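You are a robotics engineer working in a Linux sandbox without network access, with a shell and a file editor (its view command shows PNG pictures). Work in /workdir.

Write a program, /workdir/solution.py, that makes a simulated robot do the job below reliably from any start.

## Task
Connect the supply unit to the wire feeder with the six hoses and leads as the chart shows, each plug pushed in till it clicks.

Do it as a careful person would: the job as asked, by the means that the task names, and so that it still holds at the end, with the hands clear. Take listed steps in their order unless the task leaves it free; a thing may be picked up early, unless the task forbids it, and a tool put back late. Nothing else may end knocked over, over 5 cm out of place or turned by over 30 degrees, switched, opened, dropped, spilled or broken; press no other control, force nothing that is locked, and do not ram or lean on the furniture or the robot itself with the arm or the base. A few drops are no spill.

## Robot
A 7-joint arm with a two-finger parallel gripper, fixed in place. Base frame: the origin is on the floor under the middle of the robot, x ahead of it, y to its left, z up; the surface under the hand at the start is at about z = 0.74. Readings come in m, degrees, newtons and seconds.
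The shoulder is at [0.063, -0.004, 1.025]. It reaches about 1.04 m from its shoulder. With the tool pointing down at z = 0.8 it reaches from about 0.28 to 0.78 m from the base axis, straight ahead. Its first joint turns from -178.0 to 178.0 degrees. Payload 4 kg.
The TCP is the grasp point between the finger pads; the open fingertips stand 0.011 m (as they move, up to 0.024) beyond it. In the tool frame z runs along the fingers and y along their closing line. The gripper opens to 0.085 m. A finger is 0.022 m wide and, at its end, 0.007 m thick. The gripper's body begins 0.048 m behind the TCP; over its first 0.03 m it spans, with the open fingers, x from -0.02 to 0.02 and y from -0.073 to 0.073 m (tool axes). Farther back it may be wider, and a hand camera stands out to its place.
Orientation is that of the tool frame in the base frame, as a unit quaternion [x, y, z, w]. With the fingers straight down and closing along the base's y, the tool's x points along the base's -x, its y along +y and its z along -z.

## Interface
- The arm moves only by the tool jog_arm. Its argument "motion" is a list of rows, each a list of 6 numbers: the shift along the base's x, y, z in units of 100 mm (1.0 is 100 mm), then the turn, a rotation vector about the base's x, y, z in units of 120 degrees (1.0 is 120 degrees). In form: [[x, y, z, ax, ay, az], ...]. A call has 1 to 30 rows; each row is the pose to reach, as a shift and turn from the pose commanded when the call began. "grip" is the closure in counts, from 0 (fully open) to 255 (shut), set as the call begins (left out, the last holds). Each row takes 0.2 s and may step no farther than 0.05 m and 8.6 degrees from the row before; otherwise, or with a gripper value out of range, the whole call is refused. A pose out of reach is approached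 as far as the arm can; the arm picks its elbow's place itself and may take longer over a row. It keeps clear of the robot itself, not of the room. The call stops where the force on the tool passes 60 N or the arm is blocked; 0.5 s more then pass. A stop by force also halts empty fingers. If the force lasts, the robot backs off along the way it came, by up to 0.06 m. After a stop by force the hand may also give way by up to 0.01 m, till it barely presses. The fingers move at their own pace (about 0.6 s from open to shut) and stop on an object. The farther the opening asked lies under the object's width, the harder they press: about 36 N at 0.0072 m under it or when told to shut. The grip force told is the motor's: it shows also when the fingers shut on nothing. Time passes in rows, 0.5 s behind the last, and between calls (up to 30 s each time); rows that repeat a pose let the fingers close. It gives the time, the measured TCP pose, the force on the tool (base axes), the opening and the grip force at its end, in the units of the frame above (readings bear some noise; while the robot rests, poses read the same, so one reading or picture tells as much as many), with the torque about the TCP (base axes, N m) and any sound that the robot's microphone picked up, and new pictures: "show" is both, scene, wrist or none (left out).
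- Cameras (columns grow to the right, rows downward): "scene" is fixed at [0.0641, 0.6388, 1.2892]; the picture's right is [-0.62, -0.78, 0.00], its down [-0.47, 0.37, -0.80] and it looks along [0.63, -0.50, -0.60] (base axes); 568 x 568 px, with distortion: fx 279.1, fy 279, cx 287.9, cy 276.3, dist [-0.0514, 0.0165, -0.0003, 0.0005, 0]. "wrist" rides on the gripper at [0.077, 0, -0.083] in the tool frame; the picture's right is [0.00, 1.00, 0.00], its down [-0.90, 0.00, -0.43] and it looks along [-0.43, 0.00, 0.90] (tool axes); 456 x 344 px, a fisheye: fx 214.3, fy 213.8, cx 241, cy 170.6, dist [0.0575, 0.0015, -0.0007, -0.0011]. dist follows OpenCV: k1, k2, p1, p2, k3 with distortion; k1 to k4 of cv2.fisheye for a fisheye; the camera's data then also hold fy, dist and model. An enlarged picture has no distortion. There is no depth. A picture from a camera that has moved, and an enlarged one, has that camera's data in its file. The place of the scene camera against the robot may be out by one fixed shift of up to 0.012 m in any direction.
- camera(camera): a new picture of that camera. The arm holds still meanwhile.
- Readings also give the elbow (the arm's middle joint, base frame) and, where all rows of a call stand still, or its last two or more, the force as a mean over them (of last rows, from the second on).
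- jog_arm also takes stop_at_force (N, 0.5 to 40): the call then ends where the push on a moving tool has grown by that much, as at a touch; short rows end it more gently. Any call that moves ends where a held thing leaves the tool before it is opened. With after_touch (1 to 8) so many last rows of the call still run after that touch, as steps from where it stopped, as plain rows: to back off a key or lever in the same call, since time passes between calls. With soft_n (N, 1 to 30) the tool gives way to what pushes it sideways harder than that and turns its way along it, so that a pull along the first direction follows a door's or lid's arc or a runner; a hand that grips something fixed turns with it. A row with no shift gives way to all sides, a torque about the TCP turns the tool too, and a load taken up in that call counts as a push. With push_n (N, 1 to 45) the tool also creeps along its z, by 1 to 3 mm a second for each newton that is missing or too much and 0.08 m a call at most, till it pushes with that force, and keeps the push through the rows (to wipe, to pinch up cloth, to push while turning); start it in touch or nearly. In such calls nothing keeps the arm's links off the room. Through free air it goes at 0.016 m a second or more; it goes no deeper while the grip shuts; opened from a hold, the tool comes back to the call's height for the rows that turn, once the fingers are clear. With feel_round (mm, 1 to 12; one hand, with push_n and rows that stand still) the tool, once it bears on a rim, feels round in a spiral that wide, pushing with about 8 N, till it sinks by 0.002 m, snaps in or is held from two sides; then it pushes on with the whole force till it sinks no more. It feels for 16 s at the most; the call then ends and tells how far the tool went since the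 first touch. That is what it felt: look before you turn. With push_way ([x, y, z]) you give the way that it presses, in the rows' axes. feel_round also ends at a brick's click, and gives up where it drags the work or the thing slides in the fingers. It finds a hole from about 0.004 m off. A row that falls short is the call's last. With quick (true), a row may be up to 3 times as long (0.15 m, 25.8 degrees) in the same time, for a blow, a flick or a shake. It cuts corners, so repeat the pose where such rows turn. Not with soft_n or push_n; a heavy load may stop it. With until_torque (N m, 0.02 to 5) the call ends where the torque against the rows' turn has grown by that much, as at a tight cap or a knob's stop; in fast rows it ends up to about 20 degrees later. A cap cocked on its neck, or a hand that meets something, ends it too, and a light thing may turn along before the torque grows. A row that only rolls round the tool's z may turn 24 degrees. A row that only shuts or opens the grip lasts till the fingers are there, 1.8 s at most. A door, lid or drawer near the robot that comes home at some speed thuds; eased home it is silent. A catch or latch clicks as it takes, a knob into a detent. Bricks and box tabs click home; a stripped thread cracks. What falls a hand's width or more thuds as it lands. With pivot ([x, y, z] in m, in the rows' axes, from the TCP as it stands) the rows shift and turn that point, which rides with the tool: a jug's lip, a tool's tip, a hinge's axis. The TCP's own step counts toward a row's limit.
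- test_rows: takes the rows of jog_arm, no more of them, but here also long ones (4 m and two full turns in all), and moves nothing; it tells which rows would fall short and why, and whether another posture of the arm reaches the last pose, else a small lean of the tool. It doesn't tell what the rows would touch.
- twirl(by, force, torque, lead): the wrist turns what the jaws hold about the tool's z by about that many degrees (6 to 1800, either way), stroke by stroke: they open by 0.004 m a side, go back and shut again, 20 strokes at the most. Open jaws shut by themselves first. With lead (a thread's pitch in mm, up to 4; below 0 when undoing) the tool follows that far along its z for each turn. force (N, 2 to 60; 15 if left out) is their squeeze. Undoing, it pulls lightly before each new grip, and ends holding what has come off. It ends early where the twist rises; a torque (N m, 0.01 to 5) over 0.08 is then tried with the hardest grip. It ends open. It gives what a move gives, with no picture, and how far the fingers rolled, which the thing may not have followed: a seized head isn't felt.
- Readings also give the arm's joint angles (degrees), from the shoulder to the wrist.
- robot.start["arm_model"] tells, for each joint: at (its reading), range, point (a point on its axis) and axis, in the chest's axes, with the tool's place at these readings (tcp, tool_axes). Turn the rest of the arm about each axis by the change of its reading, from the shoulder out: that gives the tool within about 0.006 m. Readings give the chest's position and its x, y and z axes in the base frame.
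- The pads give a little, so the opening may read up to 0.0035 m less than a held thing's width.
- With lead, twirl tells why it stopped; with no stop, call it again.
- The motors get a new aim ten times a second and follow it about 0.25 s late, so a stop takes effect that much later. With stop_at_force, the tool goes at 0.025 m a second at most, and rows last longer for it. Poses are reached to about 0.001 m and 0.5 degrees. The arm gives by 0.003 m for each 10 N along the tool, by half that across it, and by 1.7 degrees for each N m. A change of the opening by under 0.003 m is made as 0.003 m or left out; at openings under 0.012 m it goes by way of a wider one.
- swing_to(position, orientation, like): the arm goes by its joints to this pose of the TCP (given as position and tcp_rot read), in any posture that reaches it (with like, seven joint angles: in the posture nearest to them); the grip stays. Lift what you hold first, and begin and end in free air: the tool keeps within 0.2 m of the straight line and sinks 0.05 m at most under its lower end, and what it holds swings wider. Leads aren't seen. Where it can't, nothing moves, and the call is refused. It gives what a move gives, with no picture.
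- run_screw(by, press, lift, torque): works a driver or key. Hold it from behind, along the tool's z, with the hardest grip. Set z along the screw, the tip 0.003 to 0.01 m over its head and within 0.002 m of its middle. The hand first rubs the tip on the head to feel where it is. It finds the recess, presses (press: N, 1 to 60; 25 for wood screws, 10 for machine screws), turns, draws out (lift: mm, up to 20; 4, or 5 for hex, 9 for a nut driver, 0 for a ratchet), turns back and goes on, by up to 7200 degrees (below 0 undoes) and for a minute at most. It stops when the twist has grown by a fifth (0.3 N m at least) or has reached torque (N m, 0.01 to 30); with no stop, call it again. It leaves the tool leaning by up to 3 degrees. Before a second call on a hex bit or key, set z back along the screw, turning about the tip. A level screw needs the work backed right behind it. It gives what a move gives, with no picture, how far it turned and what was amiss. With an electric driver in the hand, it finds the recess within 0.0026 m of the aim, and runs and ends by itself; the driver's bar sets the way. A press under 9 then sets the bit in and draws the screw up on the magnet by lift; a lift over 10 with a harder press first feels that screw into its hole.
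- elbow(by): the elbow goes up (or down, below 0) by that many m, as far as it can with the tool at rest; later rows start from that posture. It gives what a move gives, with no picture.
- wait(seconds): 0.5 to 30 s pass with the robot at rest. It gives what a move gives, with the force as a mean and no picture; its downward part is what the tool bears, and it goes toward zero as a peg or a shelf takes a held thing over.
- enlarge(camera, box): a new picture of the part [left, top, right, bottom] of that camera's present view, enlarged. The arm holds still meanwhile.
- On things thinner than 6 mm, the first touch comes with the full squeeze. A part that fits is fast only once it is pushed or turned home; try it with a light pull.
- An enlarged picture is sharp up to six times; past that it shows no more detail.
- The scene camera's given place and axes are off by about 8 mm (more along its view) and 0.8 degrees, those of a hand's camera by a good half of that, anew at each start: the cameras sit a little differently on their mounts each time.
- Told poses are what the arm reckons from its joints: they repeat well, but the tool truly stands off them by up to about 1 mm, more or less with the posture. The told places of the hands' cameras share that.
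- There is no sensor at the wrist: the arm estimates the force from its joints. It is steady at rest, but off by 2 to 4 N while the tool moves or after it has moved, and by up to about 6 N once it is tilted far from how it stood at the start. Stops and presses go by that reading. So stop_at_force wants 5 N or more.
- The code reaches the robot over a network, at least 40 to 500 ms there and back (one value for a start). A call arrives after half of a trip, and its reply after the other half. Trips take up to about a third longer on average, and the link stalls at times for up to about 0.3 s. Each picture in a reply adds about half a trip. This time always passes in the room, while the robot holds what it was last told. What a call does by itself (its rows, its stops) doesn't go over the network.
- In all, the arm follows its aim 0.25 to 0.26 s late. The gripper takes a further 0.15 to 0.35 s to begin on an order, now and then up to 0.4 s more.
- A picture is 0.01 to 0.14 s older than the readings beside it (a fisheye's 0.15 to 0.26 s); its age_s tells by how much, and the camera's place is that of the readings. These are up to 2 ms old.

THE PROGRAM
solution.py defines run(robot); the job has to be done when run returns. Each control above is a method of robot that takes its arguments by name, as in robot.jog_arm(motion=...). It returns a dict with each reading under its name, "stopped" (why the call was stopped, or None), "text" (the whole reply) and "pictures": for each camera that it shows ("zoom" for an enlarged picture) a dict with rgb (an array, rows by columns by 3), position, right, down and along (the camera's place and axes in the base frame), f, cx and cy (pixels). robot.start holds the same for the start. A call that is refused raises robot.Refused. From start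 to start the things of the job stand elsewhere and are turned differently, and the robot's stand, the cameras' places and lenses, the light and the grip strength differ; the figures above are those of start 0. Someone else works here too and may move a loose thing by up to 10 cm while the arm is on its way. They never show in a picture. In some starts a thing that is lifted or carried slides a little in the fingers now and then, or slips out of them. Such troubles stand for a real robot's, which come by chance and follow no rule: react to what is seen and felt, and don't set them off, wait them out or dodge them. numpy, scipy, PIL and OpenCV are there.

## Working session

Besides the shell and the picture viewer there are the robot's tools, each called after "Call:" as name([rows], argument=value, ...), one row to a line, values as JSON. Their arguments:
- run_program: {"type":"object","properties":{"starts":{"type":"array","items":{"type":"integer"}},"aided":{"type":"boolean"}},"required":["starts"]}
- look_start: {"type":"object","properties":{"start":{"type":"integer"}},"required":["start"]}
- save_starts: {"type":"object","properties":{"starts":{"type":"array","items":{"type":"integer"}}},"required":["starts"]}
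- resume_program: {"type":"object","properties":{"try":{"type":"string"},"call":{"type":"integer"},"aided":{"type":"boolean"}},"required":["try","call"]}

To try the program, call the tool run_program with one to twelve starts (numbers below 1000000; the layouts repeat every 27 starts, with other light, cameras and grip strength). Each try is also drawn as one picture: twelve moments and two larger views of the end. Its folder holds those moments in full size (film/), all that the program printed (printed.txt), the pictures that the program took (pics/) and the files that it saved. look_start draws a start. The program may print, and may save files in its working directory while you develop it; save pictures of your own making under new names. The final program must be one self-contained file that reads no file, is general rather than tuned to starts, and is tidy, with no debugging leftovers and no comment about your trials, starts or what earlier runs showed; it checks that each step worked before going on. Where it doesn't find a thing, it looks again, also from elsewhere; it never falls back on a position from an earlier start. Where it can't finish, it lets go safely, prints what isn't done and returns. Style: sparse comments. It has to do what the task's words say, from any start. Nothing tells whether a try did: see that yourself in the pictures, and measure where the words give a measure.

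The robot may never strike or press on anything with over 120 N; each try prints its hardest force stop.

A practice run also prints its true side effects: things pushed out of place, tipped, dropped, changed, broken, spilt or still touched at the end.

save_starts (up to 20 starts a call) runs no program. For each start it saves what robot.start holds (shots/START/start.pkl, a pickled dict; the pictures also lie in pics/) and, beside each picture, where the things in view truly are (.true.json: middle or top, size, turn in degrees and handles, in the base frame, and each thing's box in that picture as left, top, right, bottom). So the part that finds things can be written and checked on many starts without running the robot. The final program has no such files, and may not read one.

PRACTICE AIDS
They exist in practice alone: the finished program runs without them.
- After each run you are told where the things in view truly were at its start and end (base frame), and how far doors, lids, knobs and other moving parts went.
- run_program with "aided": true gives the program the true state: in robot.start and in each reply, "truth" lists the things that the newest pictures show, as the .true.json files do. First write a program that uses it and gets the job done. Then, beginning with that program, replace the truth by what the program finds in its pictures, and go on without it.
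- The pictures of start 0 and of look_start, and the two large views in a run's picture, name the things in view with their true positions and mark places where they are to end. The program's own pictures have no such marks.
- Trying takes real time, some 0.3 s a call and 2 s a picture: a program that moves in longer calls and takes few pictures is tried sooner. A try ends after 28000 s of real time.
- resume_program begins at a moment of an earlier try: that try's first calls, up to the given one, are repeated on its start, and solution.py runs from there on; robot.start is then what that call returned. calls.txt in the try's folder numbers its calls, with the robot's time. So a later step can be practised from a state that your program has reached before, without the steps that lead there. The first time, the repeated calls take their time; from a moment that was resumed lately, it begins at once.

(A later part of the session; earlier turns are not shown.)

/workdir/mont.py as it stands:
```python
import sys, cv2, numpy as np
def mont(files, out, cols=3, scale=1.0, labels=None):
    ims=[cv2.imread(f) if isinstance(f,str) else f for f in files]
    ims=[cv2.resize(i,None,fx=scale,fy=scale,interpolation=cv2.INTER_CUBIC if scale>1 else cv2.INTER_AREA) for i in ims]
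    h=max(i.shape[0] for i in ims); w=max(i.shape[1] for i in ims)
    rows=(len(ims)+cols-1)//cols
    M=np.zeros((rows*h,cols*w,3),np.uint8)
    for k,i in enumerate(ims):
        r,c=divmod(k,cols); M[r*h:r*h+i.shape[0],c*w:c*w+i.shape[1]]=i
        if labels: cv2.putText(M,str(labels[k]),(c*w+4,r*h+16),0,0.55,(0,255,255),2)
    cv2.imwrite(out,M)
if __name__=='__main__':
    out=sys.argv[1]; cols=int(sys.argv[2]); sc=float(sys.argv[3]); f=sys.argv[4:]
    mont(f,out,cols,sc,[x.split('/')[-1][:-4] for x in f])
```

```bash
cd /workdir && cat src/g_job.py
```

```text
# ---------------------------------------------------------------- the job

SIDES = ("supply unit", "wire feeder")
LEAD_LENGTH = 0.58
LONGEST_SPAN = 0.47  # from the bend in front of a seated plug to the lead's other plug
SURE_SCORE = 0.45
MOST_TRIES, MOST_MOVES = 16, 8


@dataclass(eq=False)
class Socket:
    side: int
    index: int
    colour: str
    panel: Unit
    filled: bool = False
    tries: int = 0
    misses: int = 0
    moves: int = 0

    point = property(lambda self: self.panel.socket(self.index))
    outward = property(lambda self: 1 - 2 * self.side)
    home = property(lambda self: Plug(self.colour, self.point - BODY_LENGTH / 2 * self.panel.ahead, self.panel.ahead))

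    def __str__(self):
        return f"the {self.colour} plug in socket {self.index + 1} of the {SIDES[self.side]}"


class Job:
    """Sockets are filled from the middle outward, so that no lead has to be wound round another."""

    def __init__(self, arm, bench, wiring):
        self.arm, self.bench = arm, bench
        self.sockets = [Socket(side, indices[side], colour, bench.units[side])
                        for colour, indices in wiring.items() for side in (0, 1)]
        self.sockets.sort(key=self.offset)
        self.plan = self.edge = self.taken = None
        self.plugs, self.tried = {}, []
        self.hopeless = []  # places where a close look showed no plug, or no room for the fingers

    scene = property(lambda self: Scene(self.bench, [s.point for s in self.sockets if s.filled], self.tried))

    def offset(self, socket):
        return abs(self.bench.place(socket.point)[0])

    def partner(self, socket):
        return next(s for s in self.sockets if s.colour == socket.colour and s is not socket)

    def open_sockets(self):
        return [s for s in self.sockets if not s.filled and s.tries < MOST_TRIES]

    def plugs_but(self, socket):
        return [plug for other, plug in self.plugs.items() if other is not socket]

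    def place_of(self, socket):
        """How far to the left, and how far out from the panels, its loose plug lies."""
        return self.bench.place(self.plugs[socket].middle)[:2]

    def on_bench(self, socket):
        return socket in self.plugs and self.place_of(socket)[1] < self.edge - 0.012

    def by_panel(self, socket):
        return socket in self.plugs and self.place_of(socket)[1] < 0.06 and abs(self.place_of(socket)[0]) < 0.32

    # looking

    def go(self, position, rot):
        """Takes the empty hand to a pose by way of free air."""
        arm, safe = self.arm, self.bench.table + 0.18
        stops = [(np.r_[arm.aim[:2], safe], arm.aim_rot)] if arm.aim[2] < safe - 0.02 else []
        if position[2] < safe - 0.02:
            stops.append((np.r_[position[:2], safe], rot))
        arm.visit(*stops, (position, rot))

    def open_wide(self):
        if self.arm.opening < 0.08:
            self.arm.grip(FULL_OPENING)

    def look_over(self, left, out, distance):
        arm, bench = self.arm, self.bench
        self.go(*viewpoint(bench.point(left, out), distance, bench.heading, -6, 6))
        self.open_wide()
        return arm.close_up([bench.point(left + a * distance, out + b * distance)
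                             for a in (-0.59, 0.59) for b in (-0.5, 0.5)])

    def overview(self):
        """Finds the loose plugs, and looks closer on a side where one is missing or unclear."""
        here = self.bench.place(self.arm.position)[0]
        pictures = [self.look_over(left, 0.23, 0.46) for left in sorted((0.26, -0.26), key=lambda u: abs(u - here))]
        spare = self.sort_out(pictures)
        unclear = {s.outward for s in self.sockets
                   if not s.filled and (s not in self.plugs or self.plugs[s].score < SURE_SCORE)}
        if unclear:
            pictures += [self.look_over(way * left, out, 0.31)
                         for way in unclear for left, out in ((0.13, 0.13), (0.37, 0.13), (0.24, 0.33))]
            spare = self.sort_out(pictures)
        suspects = [s for s in self.sockets if s.filled and s.colour in spare]
        if suspects:
            self.inspect(suspects)
            self.sort_out(pictures)
        DEV.plan(self)  #dev

    def sort_out(self, pictures):
        """Gives each empty socket its plug; returns the colours of which more plugs lie loose than should."""
        bench = self.bench
        self.plan = Plan(bench, pictures, (-0.6, 0.6), (-0.06, 0.48))
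        self.edge = self.edge or self.plan.front_edge(bench)
        self.plugs, spare = {}, []
        for colour in COLOURS:
            sockets = sorted((s for s in self.sockets if s.colour == colour), key=lambda s: s.side)
            empty = [s for s in sockets if not s.filled]
            seated = [p.position + (s.home.middle - p.position) * (p.position[2] - bench.table - 0.009)
                      / (p.position[2] - s.point[2]) for s in sockets if s.filled for p in pictures]
            plugs = [plug for plug in self.plan.plugs(colour, 0.3)
                     if all(np.linalg.norm(plug.middle - point) > 0.025
                            for point in seated + (self.hopeless if plug.score < SURE_SCORE else []))
                     and (plug.score > SURE_SCORE or bench.place(plug.middle)[1] < self.edge)]
            if any(plug.score > SURE_SCORE + 0.1 for plug in plugs[len(empty):]):
                spare.append(colour)
            plugs = sorted(plugs[:len(empty)], key=lambda plug: -bench.place(plug.middle)[0])
            if len(plugs) < len(empty) and plugs and bench.place(plugs[0].middle)[0] < 0:
                empty.reverse()
            self.plugs.update(zip(empty, map(self.resting, plugs)))
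        return spare

    def resting(self, plug):
        plug.middle[2] = max(plug.middle[2], self.bench.table + plug.radius - 0.0003)
        return plug

    def look_down(self, point, heading):
        bench = self.bench
        heading = bench.heading + np.clip(wrap(heading - bench.heading), -120, 120)
        distance = 0.21 if bench.place(point)[1] > 0.13 else 0.25
        self.go(*viewpoint(point, distance, heading, 0, 6))
        picture = self.arm.close_up(ring_round(point, 0.06))
        u, v, _ = bench.place(point)
        return picture, Plan(bench, [picture], (u - 0.07, u + 0.07), (v - 0.07, v + 0.07), 0.001)

    def look_in_hand(self, held, doubt, also=()):
        arm = self.arm
        plug = held.in_room(arm.position, arm.rot)
        picture = arm.close_up([plug.along(-0.045), plug.along(0.045), *also])
        side = arm.rot.apply([0, 1, 0])
        frame = np.array([plug.axis, side, np.cross(plug.axis, side)])
        found = measure(plug, [picture], doubt, frame)
        if found.score < 0.75:
            wider = measure(plug, [picture], [0.01, 0.0007, 0.005, 0.02, 0.25], frame)
            found = wider if wider.score > found.score + 0.03 else found
        DEV.fit("hand", found, picture, self)  #dev
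        found = found.in_tool(arm.position, arm.rot)
        DEV.say("  in hand", found.middle, found.axis, "tip moved", (found.tip - held.tip) * 1000)  #dev
        return found, picture

    # taking hold and letting go

    def hover(self, grasp):
        if not self.arm.travel([(grasp.position - back * grasp.down, grasp.rot) for back in (0.1, 0.038)],
                               grip=grip_counts(grasp.opening), settle=2):
            self.tried.append(grasp)
            raise Trouble("the hand did not get over the place to grasp")
        DEV.say("hover", (self.arm.position - self.arm.aim) * 1000)  #dev
        self.arm.resync()

    def close_on(self, grasp, what):
        """Lowers and shuts the fingers, higher up where they catch another cable too; returns the grasp as made."""
        arm, widest = self.arm, grasp.width + 0.00055
        DEV.say("grasp", angles_of(grasp.rot), grasp.cost, grasp.firm, "width", grasp.width, grasp.depth, self.bench.place(grasp.position))  #dev
        arm.move(grasp.position - 0.03 * grasp.down, grasp.rot, settle=0)
        if not arm.move(grasp.position, step=0.004, stop_at_force=10):
            grasp = grasp.raised((grasp.position - arm.position) @ grasp.down + 0.0005)
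            if grasp.depth < -0.002:
                raise Trouble(f"the fingers met something beside the {what}")
            arm.move(grasp.position)
        DEV.say("down", arm.rot.inv().apply(arm.position - grasp.position), arm.force)  #dev
        arm.grip(0)
        DEV.say("shut", arm.opening, arm.force)  #dev
        while arm.opening > widest and grasp.depth > 0.0005:
            grasp = grasp.raised(min(0.0018, grasp.depth))
            arm.grip(grasp.opening)
            arm.move(grasp.position)
            arm.grip(0)
            DEV.say("shut again", arm.opening, grasp.depth)  #dev
        if arm.opening > widest:
            raise Trouble(f"the fingers caught more than the {what}")
        self.taken = grasp
        return grasp

    def take_plug(self, socket, to_seat):
        """Grasps the plug for a socket; returns it in the tool frame, and the grasp."""
        arm, plug, others = self.arm, self.plugs[socket], self.plugs_but(socket)
        gone = Trouble(f"the {plug.colour} plug is not where it was seen")
        self.hopeless.append(plug.middle)
        top, plan = self.look_down(plug.middle, plug.heading)
        plug = plan.plug_near(plug, 0.025, 0.2)
        if plug is None:
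            raise gone
        plug = self.resting(measure(self.resting(plug), [top], [0.003, 0.002, 0.005, 0.08, 0.1]))
        DEV.fit("top", plug, top, self)  #dev
        others = [plan.plug_near(other, 0.006, 0.4) or other for other in others if other.distance(plug.middle) < 0.07]
        grasp = self.scene.plug_grasp(plug, plan, others, socket if to_seat else None)
        if grasp is None:
            raise Trouble(f"there is no room for the fingers beside the {plug.colour} plug")
        self.hover(grasp)
        close = arm.close_up(ring_round(plug.middle, 0.035))
        plug = measure(plug, [top, close], [0.0015, 0.0015, 0.004, 0.04, 0.1])
        DEV.fit("near", plug, close, self)  #dev
        if measure(plug, [close], [0.0005, 0.0005, 0.0005, 0.01, 0.01]).score < 0.35:
            raise gone
        self.hopeless.pop()
        grasp = self.scene.plug_grasp(self.resting(plug), plan, others, socket if to_seat else None, grasp) or grasp
        self.tried.append(grasp)
        grasp = self.close_on(grasp, f"{plug.colour} plug")
        if not self.holds(grasp.width):
            raise Trouble(f"the {plug.colour} plug was missed")
        held = plug.in_tool(arm.position, arm.rot)
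        held.middle[1], held.axis = 0.0, unit(held.axis * [1, 0, 1])
        return held, grasp

    def take_cable(self, colour, planned, end):
        plugs = list(self.plugs.values())
        _, plan = self.look_down(planned.point, angles_of(planned.rot)[0])
        stretches = [s for s in plan.stretches(colour, plugs) if np.linalg.norm(s[0] - planned.point) < 0.04]
        grasp = self.scene.cable_grasp(stretches, end, plan, plugs, colour)
        DEV.cable(plan, stretches, grasp)  #dev
        self.tried.append(grasp or planned)
        if grasp is None:
            raise Trouble(f"there is no room for the fingers beside the {colour} lead")
        self.hover(grasp)
        grasp = self.close_on(grasp, f"{colour} lead")
        if self.arm.opening < 0.002:
            raise Trouble(f"the {colour} lead was missed")
        return grasp

    def holds(self, width):
        return abs(self.arm.opening - width) < 0.003

    def straight_out(self, position, out=0.09):
        return position - max(out - self.bench.place(position)[1], 0) * self.bench.ahead

    def carry(self, height, stops, colour, force):
        """Lifts what was just grasped, draws it clear of the units' corners and takes it through the stops."""
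        clear = self.arm.aim - 0.02 * self.taken.down
        raised = np.r_[clear[:2], height]
        lift = [(position, self.arm.aim_rot) for position in (clear, raised, self.straight_out(raised))]
        arrived = self.arm.travel(lift + stops, step=0.02, stop_at_force=force)
        if self.arm.opening < 0.0015:
            raise Trouble(f"the {colour} lead slipped out of the fingers")
        if not arrived:
            raise Trouble(f"the {colour} lead could not be carried all the way")

    def let_go(self):
        arm = self.arm
        if np.linalg.norm(arm.position - arm.aim) > 0.0015:
            arm.move(arm.position, settle=0)
        if arm.reply["grip_force"] > 5:
            arm.grip(arm.opening + 0.009)
        self.taken = None
        arm.shift(-0.06 * arm.rot.apply(UP), step=0.02, settle=0)

    def put_back(self):
        """Lays what the fingers still hold where it was taken from, and lets go."""
        arm, grasp = self.arm, self.taken
        if grasp and arm.opening > 0.0015:
            above = np.r_[grasp.position[:2] - 0.02 * grasp.down[:2], max(arm.aim[2], grasp.position[2] + 0.02)]
            before = self.straight_out(above, min(self.bench.place(arm.aim)[1], 0.09))
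            arm.travel([(before, grasp.rot), (above, grasp.rot)], step=0.02, stop_at_force=15)
            arm.move(grasp.position - 0.002 * grasp.down, step=0.004, stop_at_force=8)
        self.let_go()

    # moving a plug to a free place

    def free_place(self, socket, grasp, plug, tow):
        """A pose of the hand that leaves the plug easy to take. The stiff lead is swung, not pushed; towed,
        it draws its other plug away from the units."""
        bench, plan, partner = self.bench, self.plan, self.partner(socket)
        anchor = partner.point - 0.1 * partner.panel.ahead
        if not partner.filled:
            anchor = self.plugs[partner].middle if partner in self.plugs else bench.point(-0.2 * socket.outward, 0.3)
        spots = grid(bench.point(0, 0), bench.left, -bench.ahead,
                     np.arange(-0.5, 0.5, 0.012), np.arange(0.06, self.edge - 0.04, 0.012)).reshape(-1, 3)
        extra = np.repeat([0, -25, 25], len(spots))
        spots = np.tile(spots, (3, 1)) * [1, 1, 0] + plug.middle * UP
        swing = wrap(heading_of((spots - anchor).T) - heading_of(plug.middle - anchor))
        spins = Rotation.from_rotvec(np.outer(np.clip(1.5 * swing, -50, 50) + extra, UP), degrees=True)
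        axes, points = spins.apply(unit(plug.axis * [1, 1, 0])), spots + spins.apply(grasp.point - plug.middle)

        clutter = cv2.GaussianBlur(plan.clutter(socket.colour), (0, 0), 0.008 / plan.cell)
        cost = 12 * plan.at(clutter, spots[:, None] + np.c_[[-0.02, 0, 0.015]] * axes[:, None]).max(1)
        cost += 4 * plan.at(clutter, points[:, None])[:, 0] + 0.015 * abs(extra)
        for other in self.plugs_but(socket):
            cost += 3 * ramp(other.distance(spots), 0.055, 0.025)
            cost += 1.5 * ramp(other.distance(spots - np.c_[[0.05, 0.08, 0.11]][:, None] * axes).min(0), 0.03, 0.015)
        u, v, _ = bench.place(spots).T
        least_out = min(bench.place(plug.middle)[1] + 0.17, 0.3) if tow else 0.1
        cost += 80 * np.maximum(least_out - v, 0) + 80 * np.maximum(v - self.edge + 0.07, 0)
        inside = self.offset(socket) - socket.outward * u
        cost += 3 * ramp(inside, -0.025, 0.025) * ramp(v, 0.24, 0.19) + 2 * np.maximum(inside, 0)
        way = np.linalg.norm(spots - plug.middle, axis=1)
        cost += 5 * way + 4 * ramp(way, 0.04, 0.015) + 60 * np.maximum(0.03 - reach_margin(spots, DOWN), 0)
        span, before = (np.linalg.norm((x - anchor)[..., :2], axis=-1) for x in (spots, plug.middle))
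        before = max(before, LEAD_LENGTH) + 0.08 if tow else before
        cost += 25 * np.maximum(before - 0.02 - span, 0)
        cost += 200 * np.maximum(span - max(before, LONGEST_SPAN), 0) if partner.filled else 6 * abs(span - before)

        upright = replace(grasp, rot=attitude(*angles_of(grasp.rot)[:2]))
        positions, rots = points + spins.apply(upright.position - upright.point), spins * upright.rot
        cost += 2 * flip_risk(positions, rots) + 100 * (reach_margin(positions, rots) < 0.01)
        scene = self.scene
        for k in np.argsort(cost)[:1500]:
            position, rot = positions[k], rots[k]
            if (reach_margin(position, rot) > 0.01 and abs(wrap(angles_of(rot)[0] - bench.heading)) < 150
                    and scene.room(position, rot, grasp.opening) > 0.008):
                DEV.say("free place", bench.place(spots[k]), np.degrees(spins[k].as_rotvec()[2]), cost[k], "tail", np.linalg.norm(grasp.point - plug.middle))  #dev
                return position, rot
        raise Trouble(f"there is no free place for the {socket.colour} plug")

    def lay_down(self, socket, grasp, plug, tow=False):
        arm = self.arm
        position, rot = self.free_place(socket, grasp, plug, tow)
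        position[2] -= max(grasp.point[2] - self.bench.table - 0.011, 0)
        height = grasp.position[2] + 0.035
        self.carry(height, [(np.r_[position[:2], height], rot)], socket.colour, 10)
        arm.move(position + 0.002 * UP, step=0.004, stop_at_force=8)
        self.let_go()

    def hidden_end(self, socket, stretches):
        """A guess at a plug that is out of sight, from where its cable is last seen."""
        partner = self.partner(socket)
        start = self.plugs[partner].middle if partner in self.plugs else partner.point
        point, axis = max(stretches, key=lambda s: np.linalg.norm(s[0] - start)
                          + (self.bench.place(s[0])[1] > self.edge - 0.025))
        axis = axis if axis @ (point - start) > 0 else -axis
        return Plug(socket.colour, point + 0.08 * axis, axis)

    def holds_for(self, socket):
        """The grasps by which a socket's plug could be moved, each as (cost, socket, plug, cable grasp or None)."""
        bench, partner = self.bench, self.partner(socket)
        plugs, ways = list(self.plugs.values()), []
        stretches = [s for s in self.plan.stretches(socket.colour, plugs) if bench.place(s[0])[1] < self.edge - 0.005
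                     and not (partner.filled and np.linalg.norm(s[0] - partner.point) < 0.17)]
        plug = self.plugs.get(socket) or (stretches and self.hidden_end(socket, stretches))
        if not plug:
            return []
        by_body = self.grasp_for(socket, to_seat=False)
        if by_body:
            ways.append((by_body.cost, socket, plug, None))
        stretches = [s for s in stretches
                     if bench.place(s[0])[1] < self.edge - 0.02 and np.linalg.norm(s[0] - plug.middle) < 0.3]
        by_cable = self.scene.cable_grasp(stretches, plug.middle, self.plan, plugs, socket.colour)
        if by_cable:
            ways.append((by_cable.cost + 2.5, socket, plug, by_cable))
        return ways

    def free(self, socket):
        """Moves a socket's plug to a free place, or else the plug next to it, or the other end of its lead."""
        DEV.say("--- free", socket, socket in self.plugs and self.bench.place(self.plugs[socket].middle))  #dev
        socket.moves += 1
        ways = [(way[0] + socket.misses, *way[1:], False) for way in self.holds_for(socket)]
        if socket in self.plugs:
            plug, partner = self.plugs[socket], self.partner(socket)
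            for other, beside in self.plugs.items():
                if other is not socket and min(plug.distance(beside.along(s)) for s in (-0.07, -0.035, 0.01)) < 0.035:
                    ways += [(way[0] + 4 + other.moves, *way[1:], False) for way in self.holds_for(other)]
            if partner in self.plugs and self.by_panel(socket):
                ways += [(way[0] + 6 + partner.moves, *way[1:], True) for way in self.holds_for(partner)]
        DEV.say("ways", [(round(float(w[0]), 1), w[1].colour, w[1].side, "cable" if w[3] else "body") for w in ways])  #dev
        if not ways:
            socket.tries += 3
            raise Trouble(f"the {socket.colour} lead can't be reached")
        _, chosen, plug, by_cable, tow = min(ways, key=lambda way: way[0])
        chosen.moves += chosen is not socket
        if by_cable:
            grasp = self.take_cable(chosen.colour, by_cable, plug.middle)
        else:
            held, grasp = self.take_plug(chosen, to_seat=False)
            plug = held.in_room(self.arm.position, self.arm.rot)
        self.lay_down(chosen, grasp, plug, tow)

    # seating a plug

    def before(self, held, socket, hole, gap):
        """The pose that has the pin this far in front of the hole."""
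        rot = self.scene.seating(held, socket, room=-0.001)
        if rot is None:
            raise Trouble(f"the {held.colour} plug sits badly in the fingers")
        return hole - gap * socket.panel.ahead - rot.apply(held.tip), rot

    def push(self, held, socket, hole):
        """Pushes in small steps; tells whether the plug clicked."""
        arm, ahead = self.arm, socket.panel.ahead
        clicks, rest = arm.clicks, arm.force
        for step in [0.004, 0.004] + [0.0025] * 13:
            arm.shift(step * ahead, step=0.0015, settle=0)
            depth = (held.in_room(arm.position, arm.rot).tip - hole) @ ahead
            force = (rest - arm.force) @ ahead
            DEV.say("  push", force, (self.bench.place(held.in_room(arm.position, arm.rot).tip) - self.bench.place(hole)) * 1000)  #dev
            if arm.clicks > clicks:
                return True
            if force > 32 or (force > 11 and depth < 0.003) or not self.holds(2 * held.radius):
                break
        return False

    def connect(self, socket):
        arm, ahead = self.arm, socket.panel.ahead
        DEV.say("=== connect", socket)  #dev
        held, grasp = self.take_plug(socket, to_seat=True)
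        if not grasp.firm:
            return self.lay_down(socket, grasp, held.in_room(arm.position, arm.rot))
        stops = [self.before(held, socket, socket.point + up * UP, gap) for up, gap in ((0.03, 0.08), (0.005, 0.065))]
        self.carry(stops[0][0][2], stops, socket.colour, 14)
        if not arm.wrist_back:
            raise Trouble("the wrist has flipped over")
        try:
            held, _ = self.look_in_hand(held, [0.004, 0.0007, 0.003, 0.02, 0.1])
            for aside, up in ((0, -0.6), (0, -0.6), (0, -2), (0, 0.8), (1.4, -0.6), (-1.4, -0.6)):
                arrived = arm.move(*self.before(held, socket, socket.point, 0.02), step=0.02, settle=2)
                if not self.holds(grasp.width):
                    raise Trouble(f"the {socket.colour} plug slipped out of the fingers")
                if not arrived:
                    raise Trouble(f"the {socket.colour} plug could not be brought to its socket")
                arm.resync()
                held, picture = self.look_in_hand(held, [0.0015, 0.0005, 0.001, 0.01, 0.04], [socket.point + 0.02 * UP])
                hole = find_hole(picture, socket.point, socket.panel, held.size[1] + 0.0006)
                DEV.say("hole", None if hole is None else (self.bench.place(hole) - self.bench.place(socket.point)) * 1000)  #dev
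                hole = (socket.point if hole is None else hole) + (aside * socket.panel.left + up * UP) / 1000
                arm.move(*self.before(held, socket, hole, 0.004), step=0.005, settle=2)
                if self.push(held, socket, hole):
                    socket.filled, self.tried = True, []
                    return self.let_go()
                arm.move(*self.before(held, socket, hole, 0.012), step=0.005)
            raise Trouble(f"{socket} did not click")
        except Trouble:
            arm.shift(-0.05 * ahead + 0.025 * UP, step=0.02, stop_at_force=15)
            raise

    def press_home(self, socket, plug):
        """Takes a plug that sits loose in its socket and pushes it in again."""
        DEV.say("=== press home", socket)  #dev
        arm, axis = self.arm, -level(0) * np.cos(0.1) + UP * np.sin(0.1)
        rot = self.scene.seating(Plug(plug.colour, 0.018 * UP + 0.004 * axis, axis), socket)
        if rot is None:
            raise Trouble(f"{socket} can't be reached")
        grasp = Grasp(plug.along(-0.004), rot, 2 * plug.radius, opening_for(2 * plug.radius), FULL_DEPTH, True, 0.0)
        self.hover(grasp)
        self.close_on(grasp, f"{plug.colour} plug")
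        self.taken = None
        self.push(plug.in_tool(arm.position, arm.rot), socket, socket.point)
        self.let_go()

    def inspect(self, sockets):
        """Looks whether these plugs are still home. A loose one is pushed in, a missing one is to be done again."""
        waiting = sorted(sockets, key=lambda s: self.bench.place(s.point)[0])
        presses = dict.fromkeys(waiting, 0)
        while waiting:
            group = [s for s in waiting if np.linalg.norm(s.point - waiting[0].point) < 0.1]
            homes = [s.home for s in group]
            self.go(*viewpoint(np.mean([home.middle for home in homes], 0), 0.24, self.bench.heading, 8, 6))
            self.open_wide()
            picture = self.arm.close_up([ring_round(home.along(-0.01), 0.04) for home in homes])
            for socket, home in zip(group, homes):
                plug = measure(home, [picture], [0.006, 0.001, 0.0015, 0.04, 0.07], seated=True)
                out = (home.middle - plug.middle) @ home.axis
                DEV.fit("seat", plug, picture, self, True)  #dev
                DEV.say("inspect", socket, "score", plug.score, "out", out * 1000)  #dev
                socket.filled = plug.score > 0.5 and out < 0.0015
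                if socket.filled or plug.score <= 0.5 or presses[socket] == 2:
                    waiting.remove(socket)
                else:
                    presses[socket] += 1
                    self.attempt(self.press_home, socket, plug)

    # deciding what comes next

    def in_the_way(self, socket):
        """A socket whose loose plug would be hard to get once this socket is filled, or None."""
        partner = self.partner(socket)
        if not partner.filled and partner.moves < MOST_MOVES and (self.by_panel(partner) or not self.on_bench(partner)):
            return partner
        for other in self.plugs:
            u, v = self.place_of(other)
            beyond = socket.outward * u - self.offset(socket)
            if other is not socket and other.moves < MOST_MOVES and socket.outward * u > -0.03 and (
                    (v < 0.16 and beyond < 0.045) or (v < 0.06 and beyond < 0.15 and not self.grasp_for(other))):
                return other
        return None

    def grasp_for(self, socket, to_seat=True):
        plug = self.plugs.get(socket)
        if not self.on_bench(socket) or any(np.linalg.norm(plug.middle - place) < 0.01 for place in self.hopeless):
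            return None
        grasp = self.scene.plug_grasp(plug, self.plan, self.plugs_but(socket), socket if to_seat else None)
        return grasp if grasp and (grasp.firm or not to_seat) else None

    def hangs(self, socket):
        if socket in self.plugs:
            return not self.on_bench(socket)
        return any(0 < self.edge - self.bench.place(point)[1] < 0.025
                   for point, _ in self.plan.stretches(socket.colour, list(self.plugs.values())))

    def next_step(self):
        """The socket to work for, what to do, and to which socket's plug.

        First come plugs that hang over the edge or lie against a unit, then the innermost empty socket of either unit.
        """
        movable = [s for s in self.open_sockets() if s.moves < MOST_MOVES]
        urgent = [s for s in movable if self.hangs(s)] or sorted(
            (s for s in movable if self.by_panel(s) and not self.grasp_for(s)),
            key=lambda s: (s.misses, self.place_of(s)[1]))
        if urgent:
            return urgent[0], self.free, urgent[0]
        choices = []
        for side in (0, 1):
            for socket in [s for s in self.open_sockets() if s.side == side][:1]:
                other, grasp = self.in_the_way(socket), self.grasp_for(socket)
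                cost = 25 * self.offset(socket) + 1.5 * socket.misses
                if other:
                    choices.append((cost + 2 + other.misses, socket, self.free, other))
                elif grasp and socket.misses % 3 < 2:
                    choices.append((cost + grasp.cost, socket, self.connect, socket))
                else:
                    choices.append((cost + 3, socket, self.free, socket))
        return min(choices, key=lambda choice: choice[0])[1:]

    def attempt(self, action, *arguments):
        try:
            action(*arguments)
            return True
        except (Trouble, self.arm.robot.Refused) as trouble:
            print(f"Trying again: {trouble}.")
            DEV.say("TROUBLE", trouble)  #dev
            self.put_back()
            return False

    def step(self):
        socket, action, target = self.next_step()
        socket.tries += 1
        if self.attempt(action, target):
            target.misses, self.hopeless = 0, []
        else:
            target.misses += 1
            if action == self.connect:
                self.inspect([target])

    def work(self):
        for _ in range(3):
            while self.open_sockets():
                self.overview()
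                if self.open_sockets():
                    self.step()
            self.inspect([s for s in self.sockets if s.filled])
            if all(s.filled for s in self.sockets):
                break
            for socket in self.sockets:
                socket.tries, socket.moves, self.hopeless = MOST_TRIES // 2, 0, []
        self.go(*viewpoint(self.bench.point(0, 0.2), 0.4, self.bench.heading))


def run(robot):
    arm = Arm(robot)
    try:
        job = Job(arm, *survey(arm))
    except (Trouble, robot.Refused) as trouble:
        print(f"Not done: no lead is connected, because {trouble}.")
        return
    try:
        job.work()
    except robot.Refused as refusal:
        print(f"Stopped: {refusal}.")
        job.put_back()
    for socket in job.sockets:
        if not socket.filled:
            print(f"Not done: {socket}.")
    if all(socket.filled for socket in job.sockets):
        print("All twelve plugs are home.")
```

```bash
cd /workdir && grep -v "push\|hand\|hover\|hole" runs/022_start33/log.txt | cut -c1-200 | sed -n '150,260p'; cat plans.py; ls runs/022_start33 | grep -E "^d(4[0-9][0-9])" | head -50
```

```text
596 inspect the yellow plug in socket 6 of the supply unit score 0.9719 out -1.187
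596 seat grey 0.7893 [0.102 0.0163 0.0429] -0.01697 0.8424
596 inspect the grey plug in socket 5 of the supply unit score 0.7893 out -0.7608
596 seat green 0.9737 [0.148 0.0163 0.0423] -0.6956 1.577
596 inspect the green plug in socket 4 of the supply unit score 0.9737 out -0.7338
598 seat red 1.029 [0.194 0.016 0.0421] -0.3159 2.382
598 inspect the red plug in socket 3 of the supply unit score 1.029 out -1.032
598 seat blue 0.9953 [0.241 0.0161 0.0423] -0.1322 1.765
598 inspect the blue plug in socket 2 of the supply unit score 0.9953 out -0.857
598 seat black 0.9329 [0.287 0.0162 0.0428] -0.1308 0.09754
598 inspect the black plug in socket 1 of the supply unit score 0.9329 out -0.7881
608 === connect the grey plug in socket 6 of the wire feeder
610 TROUBLE the grey plug is not where it was seen
613 seat grey 0.1212 [-0.286 -0.006 0.0443] -0.2215 -0.6062
613 inspect the grey plug in socket 6 of the wire feeder score 0.1212 out -22.88
617 --- free the grey plug in socket 6 of the wire feeder [-0.391 0.155 0.009]
617 ways [(17.8, 'grey', 1, 'cable')]
621 grasp [121 -0 0] 1.21 False width 0.0075 0.0055 [-0.34 0.158 0.0238]
623 down [0 -0.0005 -0.0007] [1 -1.3 1]
624 shut 0.0041 [-0.6 -2.4 1.6]
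624 free place [-0.368 0.192 0.009] -7.076 0.2179 tail 0.05106
639 --- free the grey plug in socket 6 of the wire feeder False
639 ways [(4.1, 'grey', 1, 'cable')]
642 grasp [102 -0 0] 0.42 False width 0.0075 0.0055 [-0.212 0.232 0.0248]
644 down [0 -0.0001 -0.0005] [-0.1 -1.6 0.3]
645 shut 0.0043 [0.3 -1.5 0.4]
645 free place [-0.296 0.24 0.009] 1.464 0.2137 tail 0.04206
661 --- free the grey plug in socket 6 of the wire feeder False
661 ways [(4.1, 'grey', 1, 'cable')]
664 grasp [102 -0 0] 0.4688 False width 0.0075 0.0055 [-0.31 0.209 0.0245]
666 down [-0.0003 -0.0001 -0.0002] [0 -1.3 1.4]
667 shut 0.0043 [-0.4 -1 0.8]
667 free place [-0.344 0.24 0.009] -7.439 0.2025 tail 0.04695
682 --- free the grey plug in socket 6 of the wire feeder False
682 ways [(4.1, 'grey', 1, 'cable')]
685 grasp [96 -0 0] 1.88 False width 0.0075 0.0034 [-0.294 0.243 0.0241]
687 down [-0 -0.0003 -0.0005] [0.5 -0.5 2.4]
688 shut 0.0043 [-0.4 -1.2 3.5]
688 free place [-0.368 0.276 0.009] -7.02 0.2266 tail 0.1041
703 --- free the grey plug in socket 6 of the wire feeder False
703 ways [(4.1, 'grey', 1, 'cable')]
706 grasp [95 -0 0] 1.107 False width 0.0075 0.0055 [-0.367 0.262 0.0246]
708 down [-0.0003 0.0001 0] [-0.3 -1.3 0]
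709 shut 0.0175 [-0.4 -1.3 0.1]
712 shut again 0.0175 0.0037
715 shut again 0.0175 0.0019
718 shut again 0.0181 0.0001
718 TROUBLE the fingers caught more than the grey lead
731 === connect the grey plug in socket 6 of the wire feeder
733 TROUBLE the grey plug is not where it was seen
736 seat grey 0.1223 [-0.286 -0.0065 0.0442] -0.5258 -1.032
736 inspect the grey plug in socket 6 of the wire feeder score 0.1223 out -23.42
746 --- free the grey plug in socket 6 of the wire feeder False
746 ways []
746 TROUBLE the grey lead can't be reached
749 seat green 1.012 [-0.238 0.0158 0.0414] -1.18 2.566
749 inspect the green plug in socket 5 of the wire feeder score 1.012 out -1.179
749 seat yellow 0.9663 [-0.192 0.0151 0.0422] -0.3141 1.954
749 inspect the yellow plug in socket 4 of the wire feeder score 0.9663 out -1.843
749 seat blue 0.9995 [-0.145 0.016 0.0433] -1.303 1.295
749 inspect the blue plug in socket 3 of the wire feeder score 0.9995 out -1.013
751 seat black 0.9862 [-0.1 0.0158 0.0425] -0.5666 -0.01345
751 inspect the black plug in socket 2 of the wire feeder score 0.9862 out -1.195
751 seat red 1.066 [-0.054 0.016 0.043] -0.2926 1.784
751 inspect the red plug in socket 1 of the wire feeder score 1.066 out -1.098
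753 seat yellow 0.9774 [0.0554 0.0157 0.0417] -0.1503 2.226
753 inspect the yellow plug in socket 6 of the supply unit score 0.9774 out -1.286
753 seat grey 0.7815 [0.101 0.0171 0.0425] 2.274 0.4991
753 inspect the grey plug in socket 5 of the supply unit score 0.7815 out 0.04842
753 seat green 0.9679 [0.148 0.0163 0.0425] -0.35 1.526
753 inspect the green plug in socket 4 of the supply unit score 0.9679 out -0.7063
755 seat red 1.025 [0.194 0.016 0.0424] -0.4585 2.242
755 inspect the red plug in socket 3 of the supply unit score 1.025 out -0.9758
755 seat blue 0.9898 [0.24 0.0161 0.0425] -0.1265 1.594
755 inspect the blue plug in socket 2 of the supply unit score 0.9898 out -0.8821
755 seat black 0.9465 [0.287 0.0162 0.043] 0.01973 0.008225
755 inspect the black plug in socket 1 of the supply unit score 0.9465 out -0.81
765 --- free the grey plug in socket 6 of the wire feeder False
765 ways [(7.6, 'grey', 1, 'cable')]
768 grasp [96 -0 0] 2.123 False width 0.0075 0.0034 [-0.323 0.268 0.0241]
770 down [0.0003 -0.0006 -0.0007] [1.2 -0.9 3.8]
771 shut 0.0041 [0.7 -0.9 2.9]
771 free place [-0.428 0.276 0.009] -6.248 0.2386 tail 0.1284
786 --- free the grey plug in socket 6 of the wire feeder False
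786 ways [(4.1, 'grey', 1, 'cable')]
789 grasp [54 -0 0] 0.4748 False width 0.0075 0.0055 [-0.161 0.267 0.0244]
791 down [-0.0006 0.0002 -0.0001] [0.9 -0.7 3.1]
792 shut 0.0043 [0.9 -1.1 1.6]
792 free place [-0.248 0.288 0.009] 6.453 0.312 tail 0.04755
793   ! jog_arm stopped in row 7: the force on the tool changed by as much as was asked; the commanded pose now lies on the row's line, as far along as the tool got []
793 TROUBLE the grey lead could not be carried all the way
809 --- free the grey plug in socket 6 of the wire feeder False
809 ways [(5.2, 'grey', 1, 'cable')]
812 grasp [48 -0 0] 1.792 False width 0.0075 0.0034 [-0.085 0.214 0.0241]
814 down [-0.0003 -0.0003 -0.0008] [0.4 -1.3 2.1]
815 shut 0.0041 [0.3 -0.4 3.1]
815 free place [-0.212 0.3 0.009] 0.1248 0.4505 tail 0.09536
816   ! jog_arm stopped in row 6: the force on the tool changed by as much as was asked; the commanded pose now lies on the row's line, as far along as the tool got []
816 TROUBLE the grey lead could not be carried all the way
832 --- free the grey plug in socket 6 of the wire feeder False
832 ways []
832 TROUBLE the grey lead can't be reached
844 --- free the grey plug in socket 6 of the wire feeder False
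844 ways [(7.1, 'grey', 1, 'cable')]
847 grasp [-114 -0 0] 0.4873 False width 0.0075 0.0055 [-0.166 0.269 0.0243]
849 down [0.0004 0.0002 -0.0002] [-0.4 -2.2 0.9]
850 shut 0.0043 [-0.2 -2.2 0.4]
850 free place [-0.248 0.3 0.009] 5.531 0.3007 tail 0.0488
851   ! jog_arm stopped in row 7: the force on the tool changed by as much as was asked; the commanded pose now lies on the row's line, as far along as the tool got []
851 TROUBLE the grey lead could not be carried all the way
859 seat green 1.005 [-0.238 0.0166 0.0415] -1.155 2.888
import sys,glob,cv2
from mont import mont
run=sys.argv[1]; a=int(sys.argv[2]) if len(sys.argv)>2 else 0; b=int(sys.argv[3]) if len(sys.argv)>3 else 9999
fs=[f for f in sorted(glob.glob(f'runs/{run}/d*_plan.jpg'),key=lambda f:int(f.split('/d')[-1].split('_')[0])) if a<=int(f.split('/d')[-1].split('_')[0])<=b]
ims=[cv2.imread(f)[20:370,90:810] for f in fs]
mont(ims,'v/a.png',3,0.62,[f.split('/')[-1][:4] for f in fs])
d415_plan.jpg
d420_seatgrey.jpg
d430_plan.jpg
d432_cable.jpg
d449_plan.jpg
d451_cable.jpg
d462_plan.jpg
d464_cable.jpg
d475_plan.jpg
d477_cable.jpg
d488_plan.jpg
d490_cable.jpg
```

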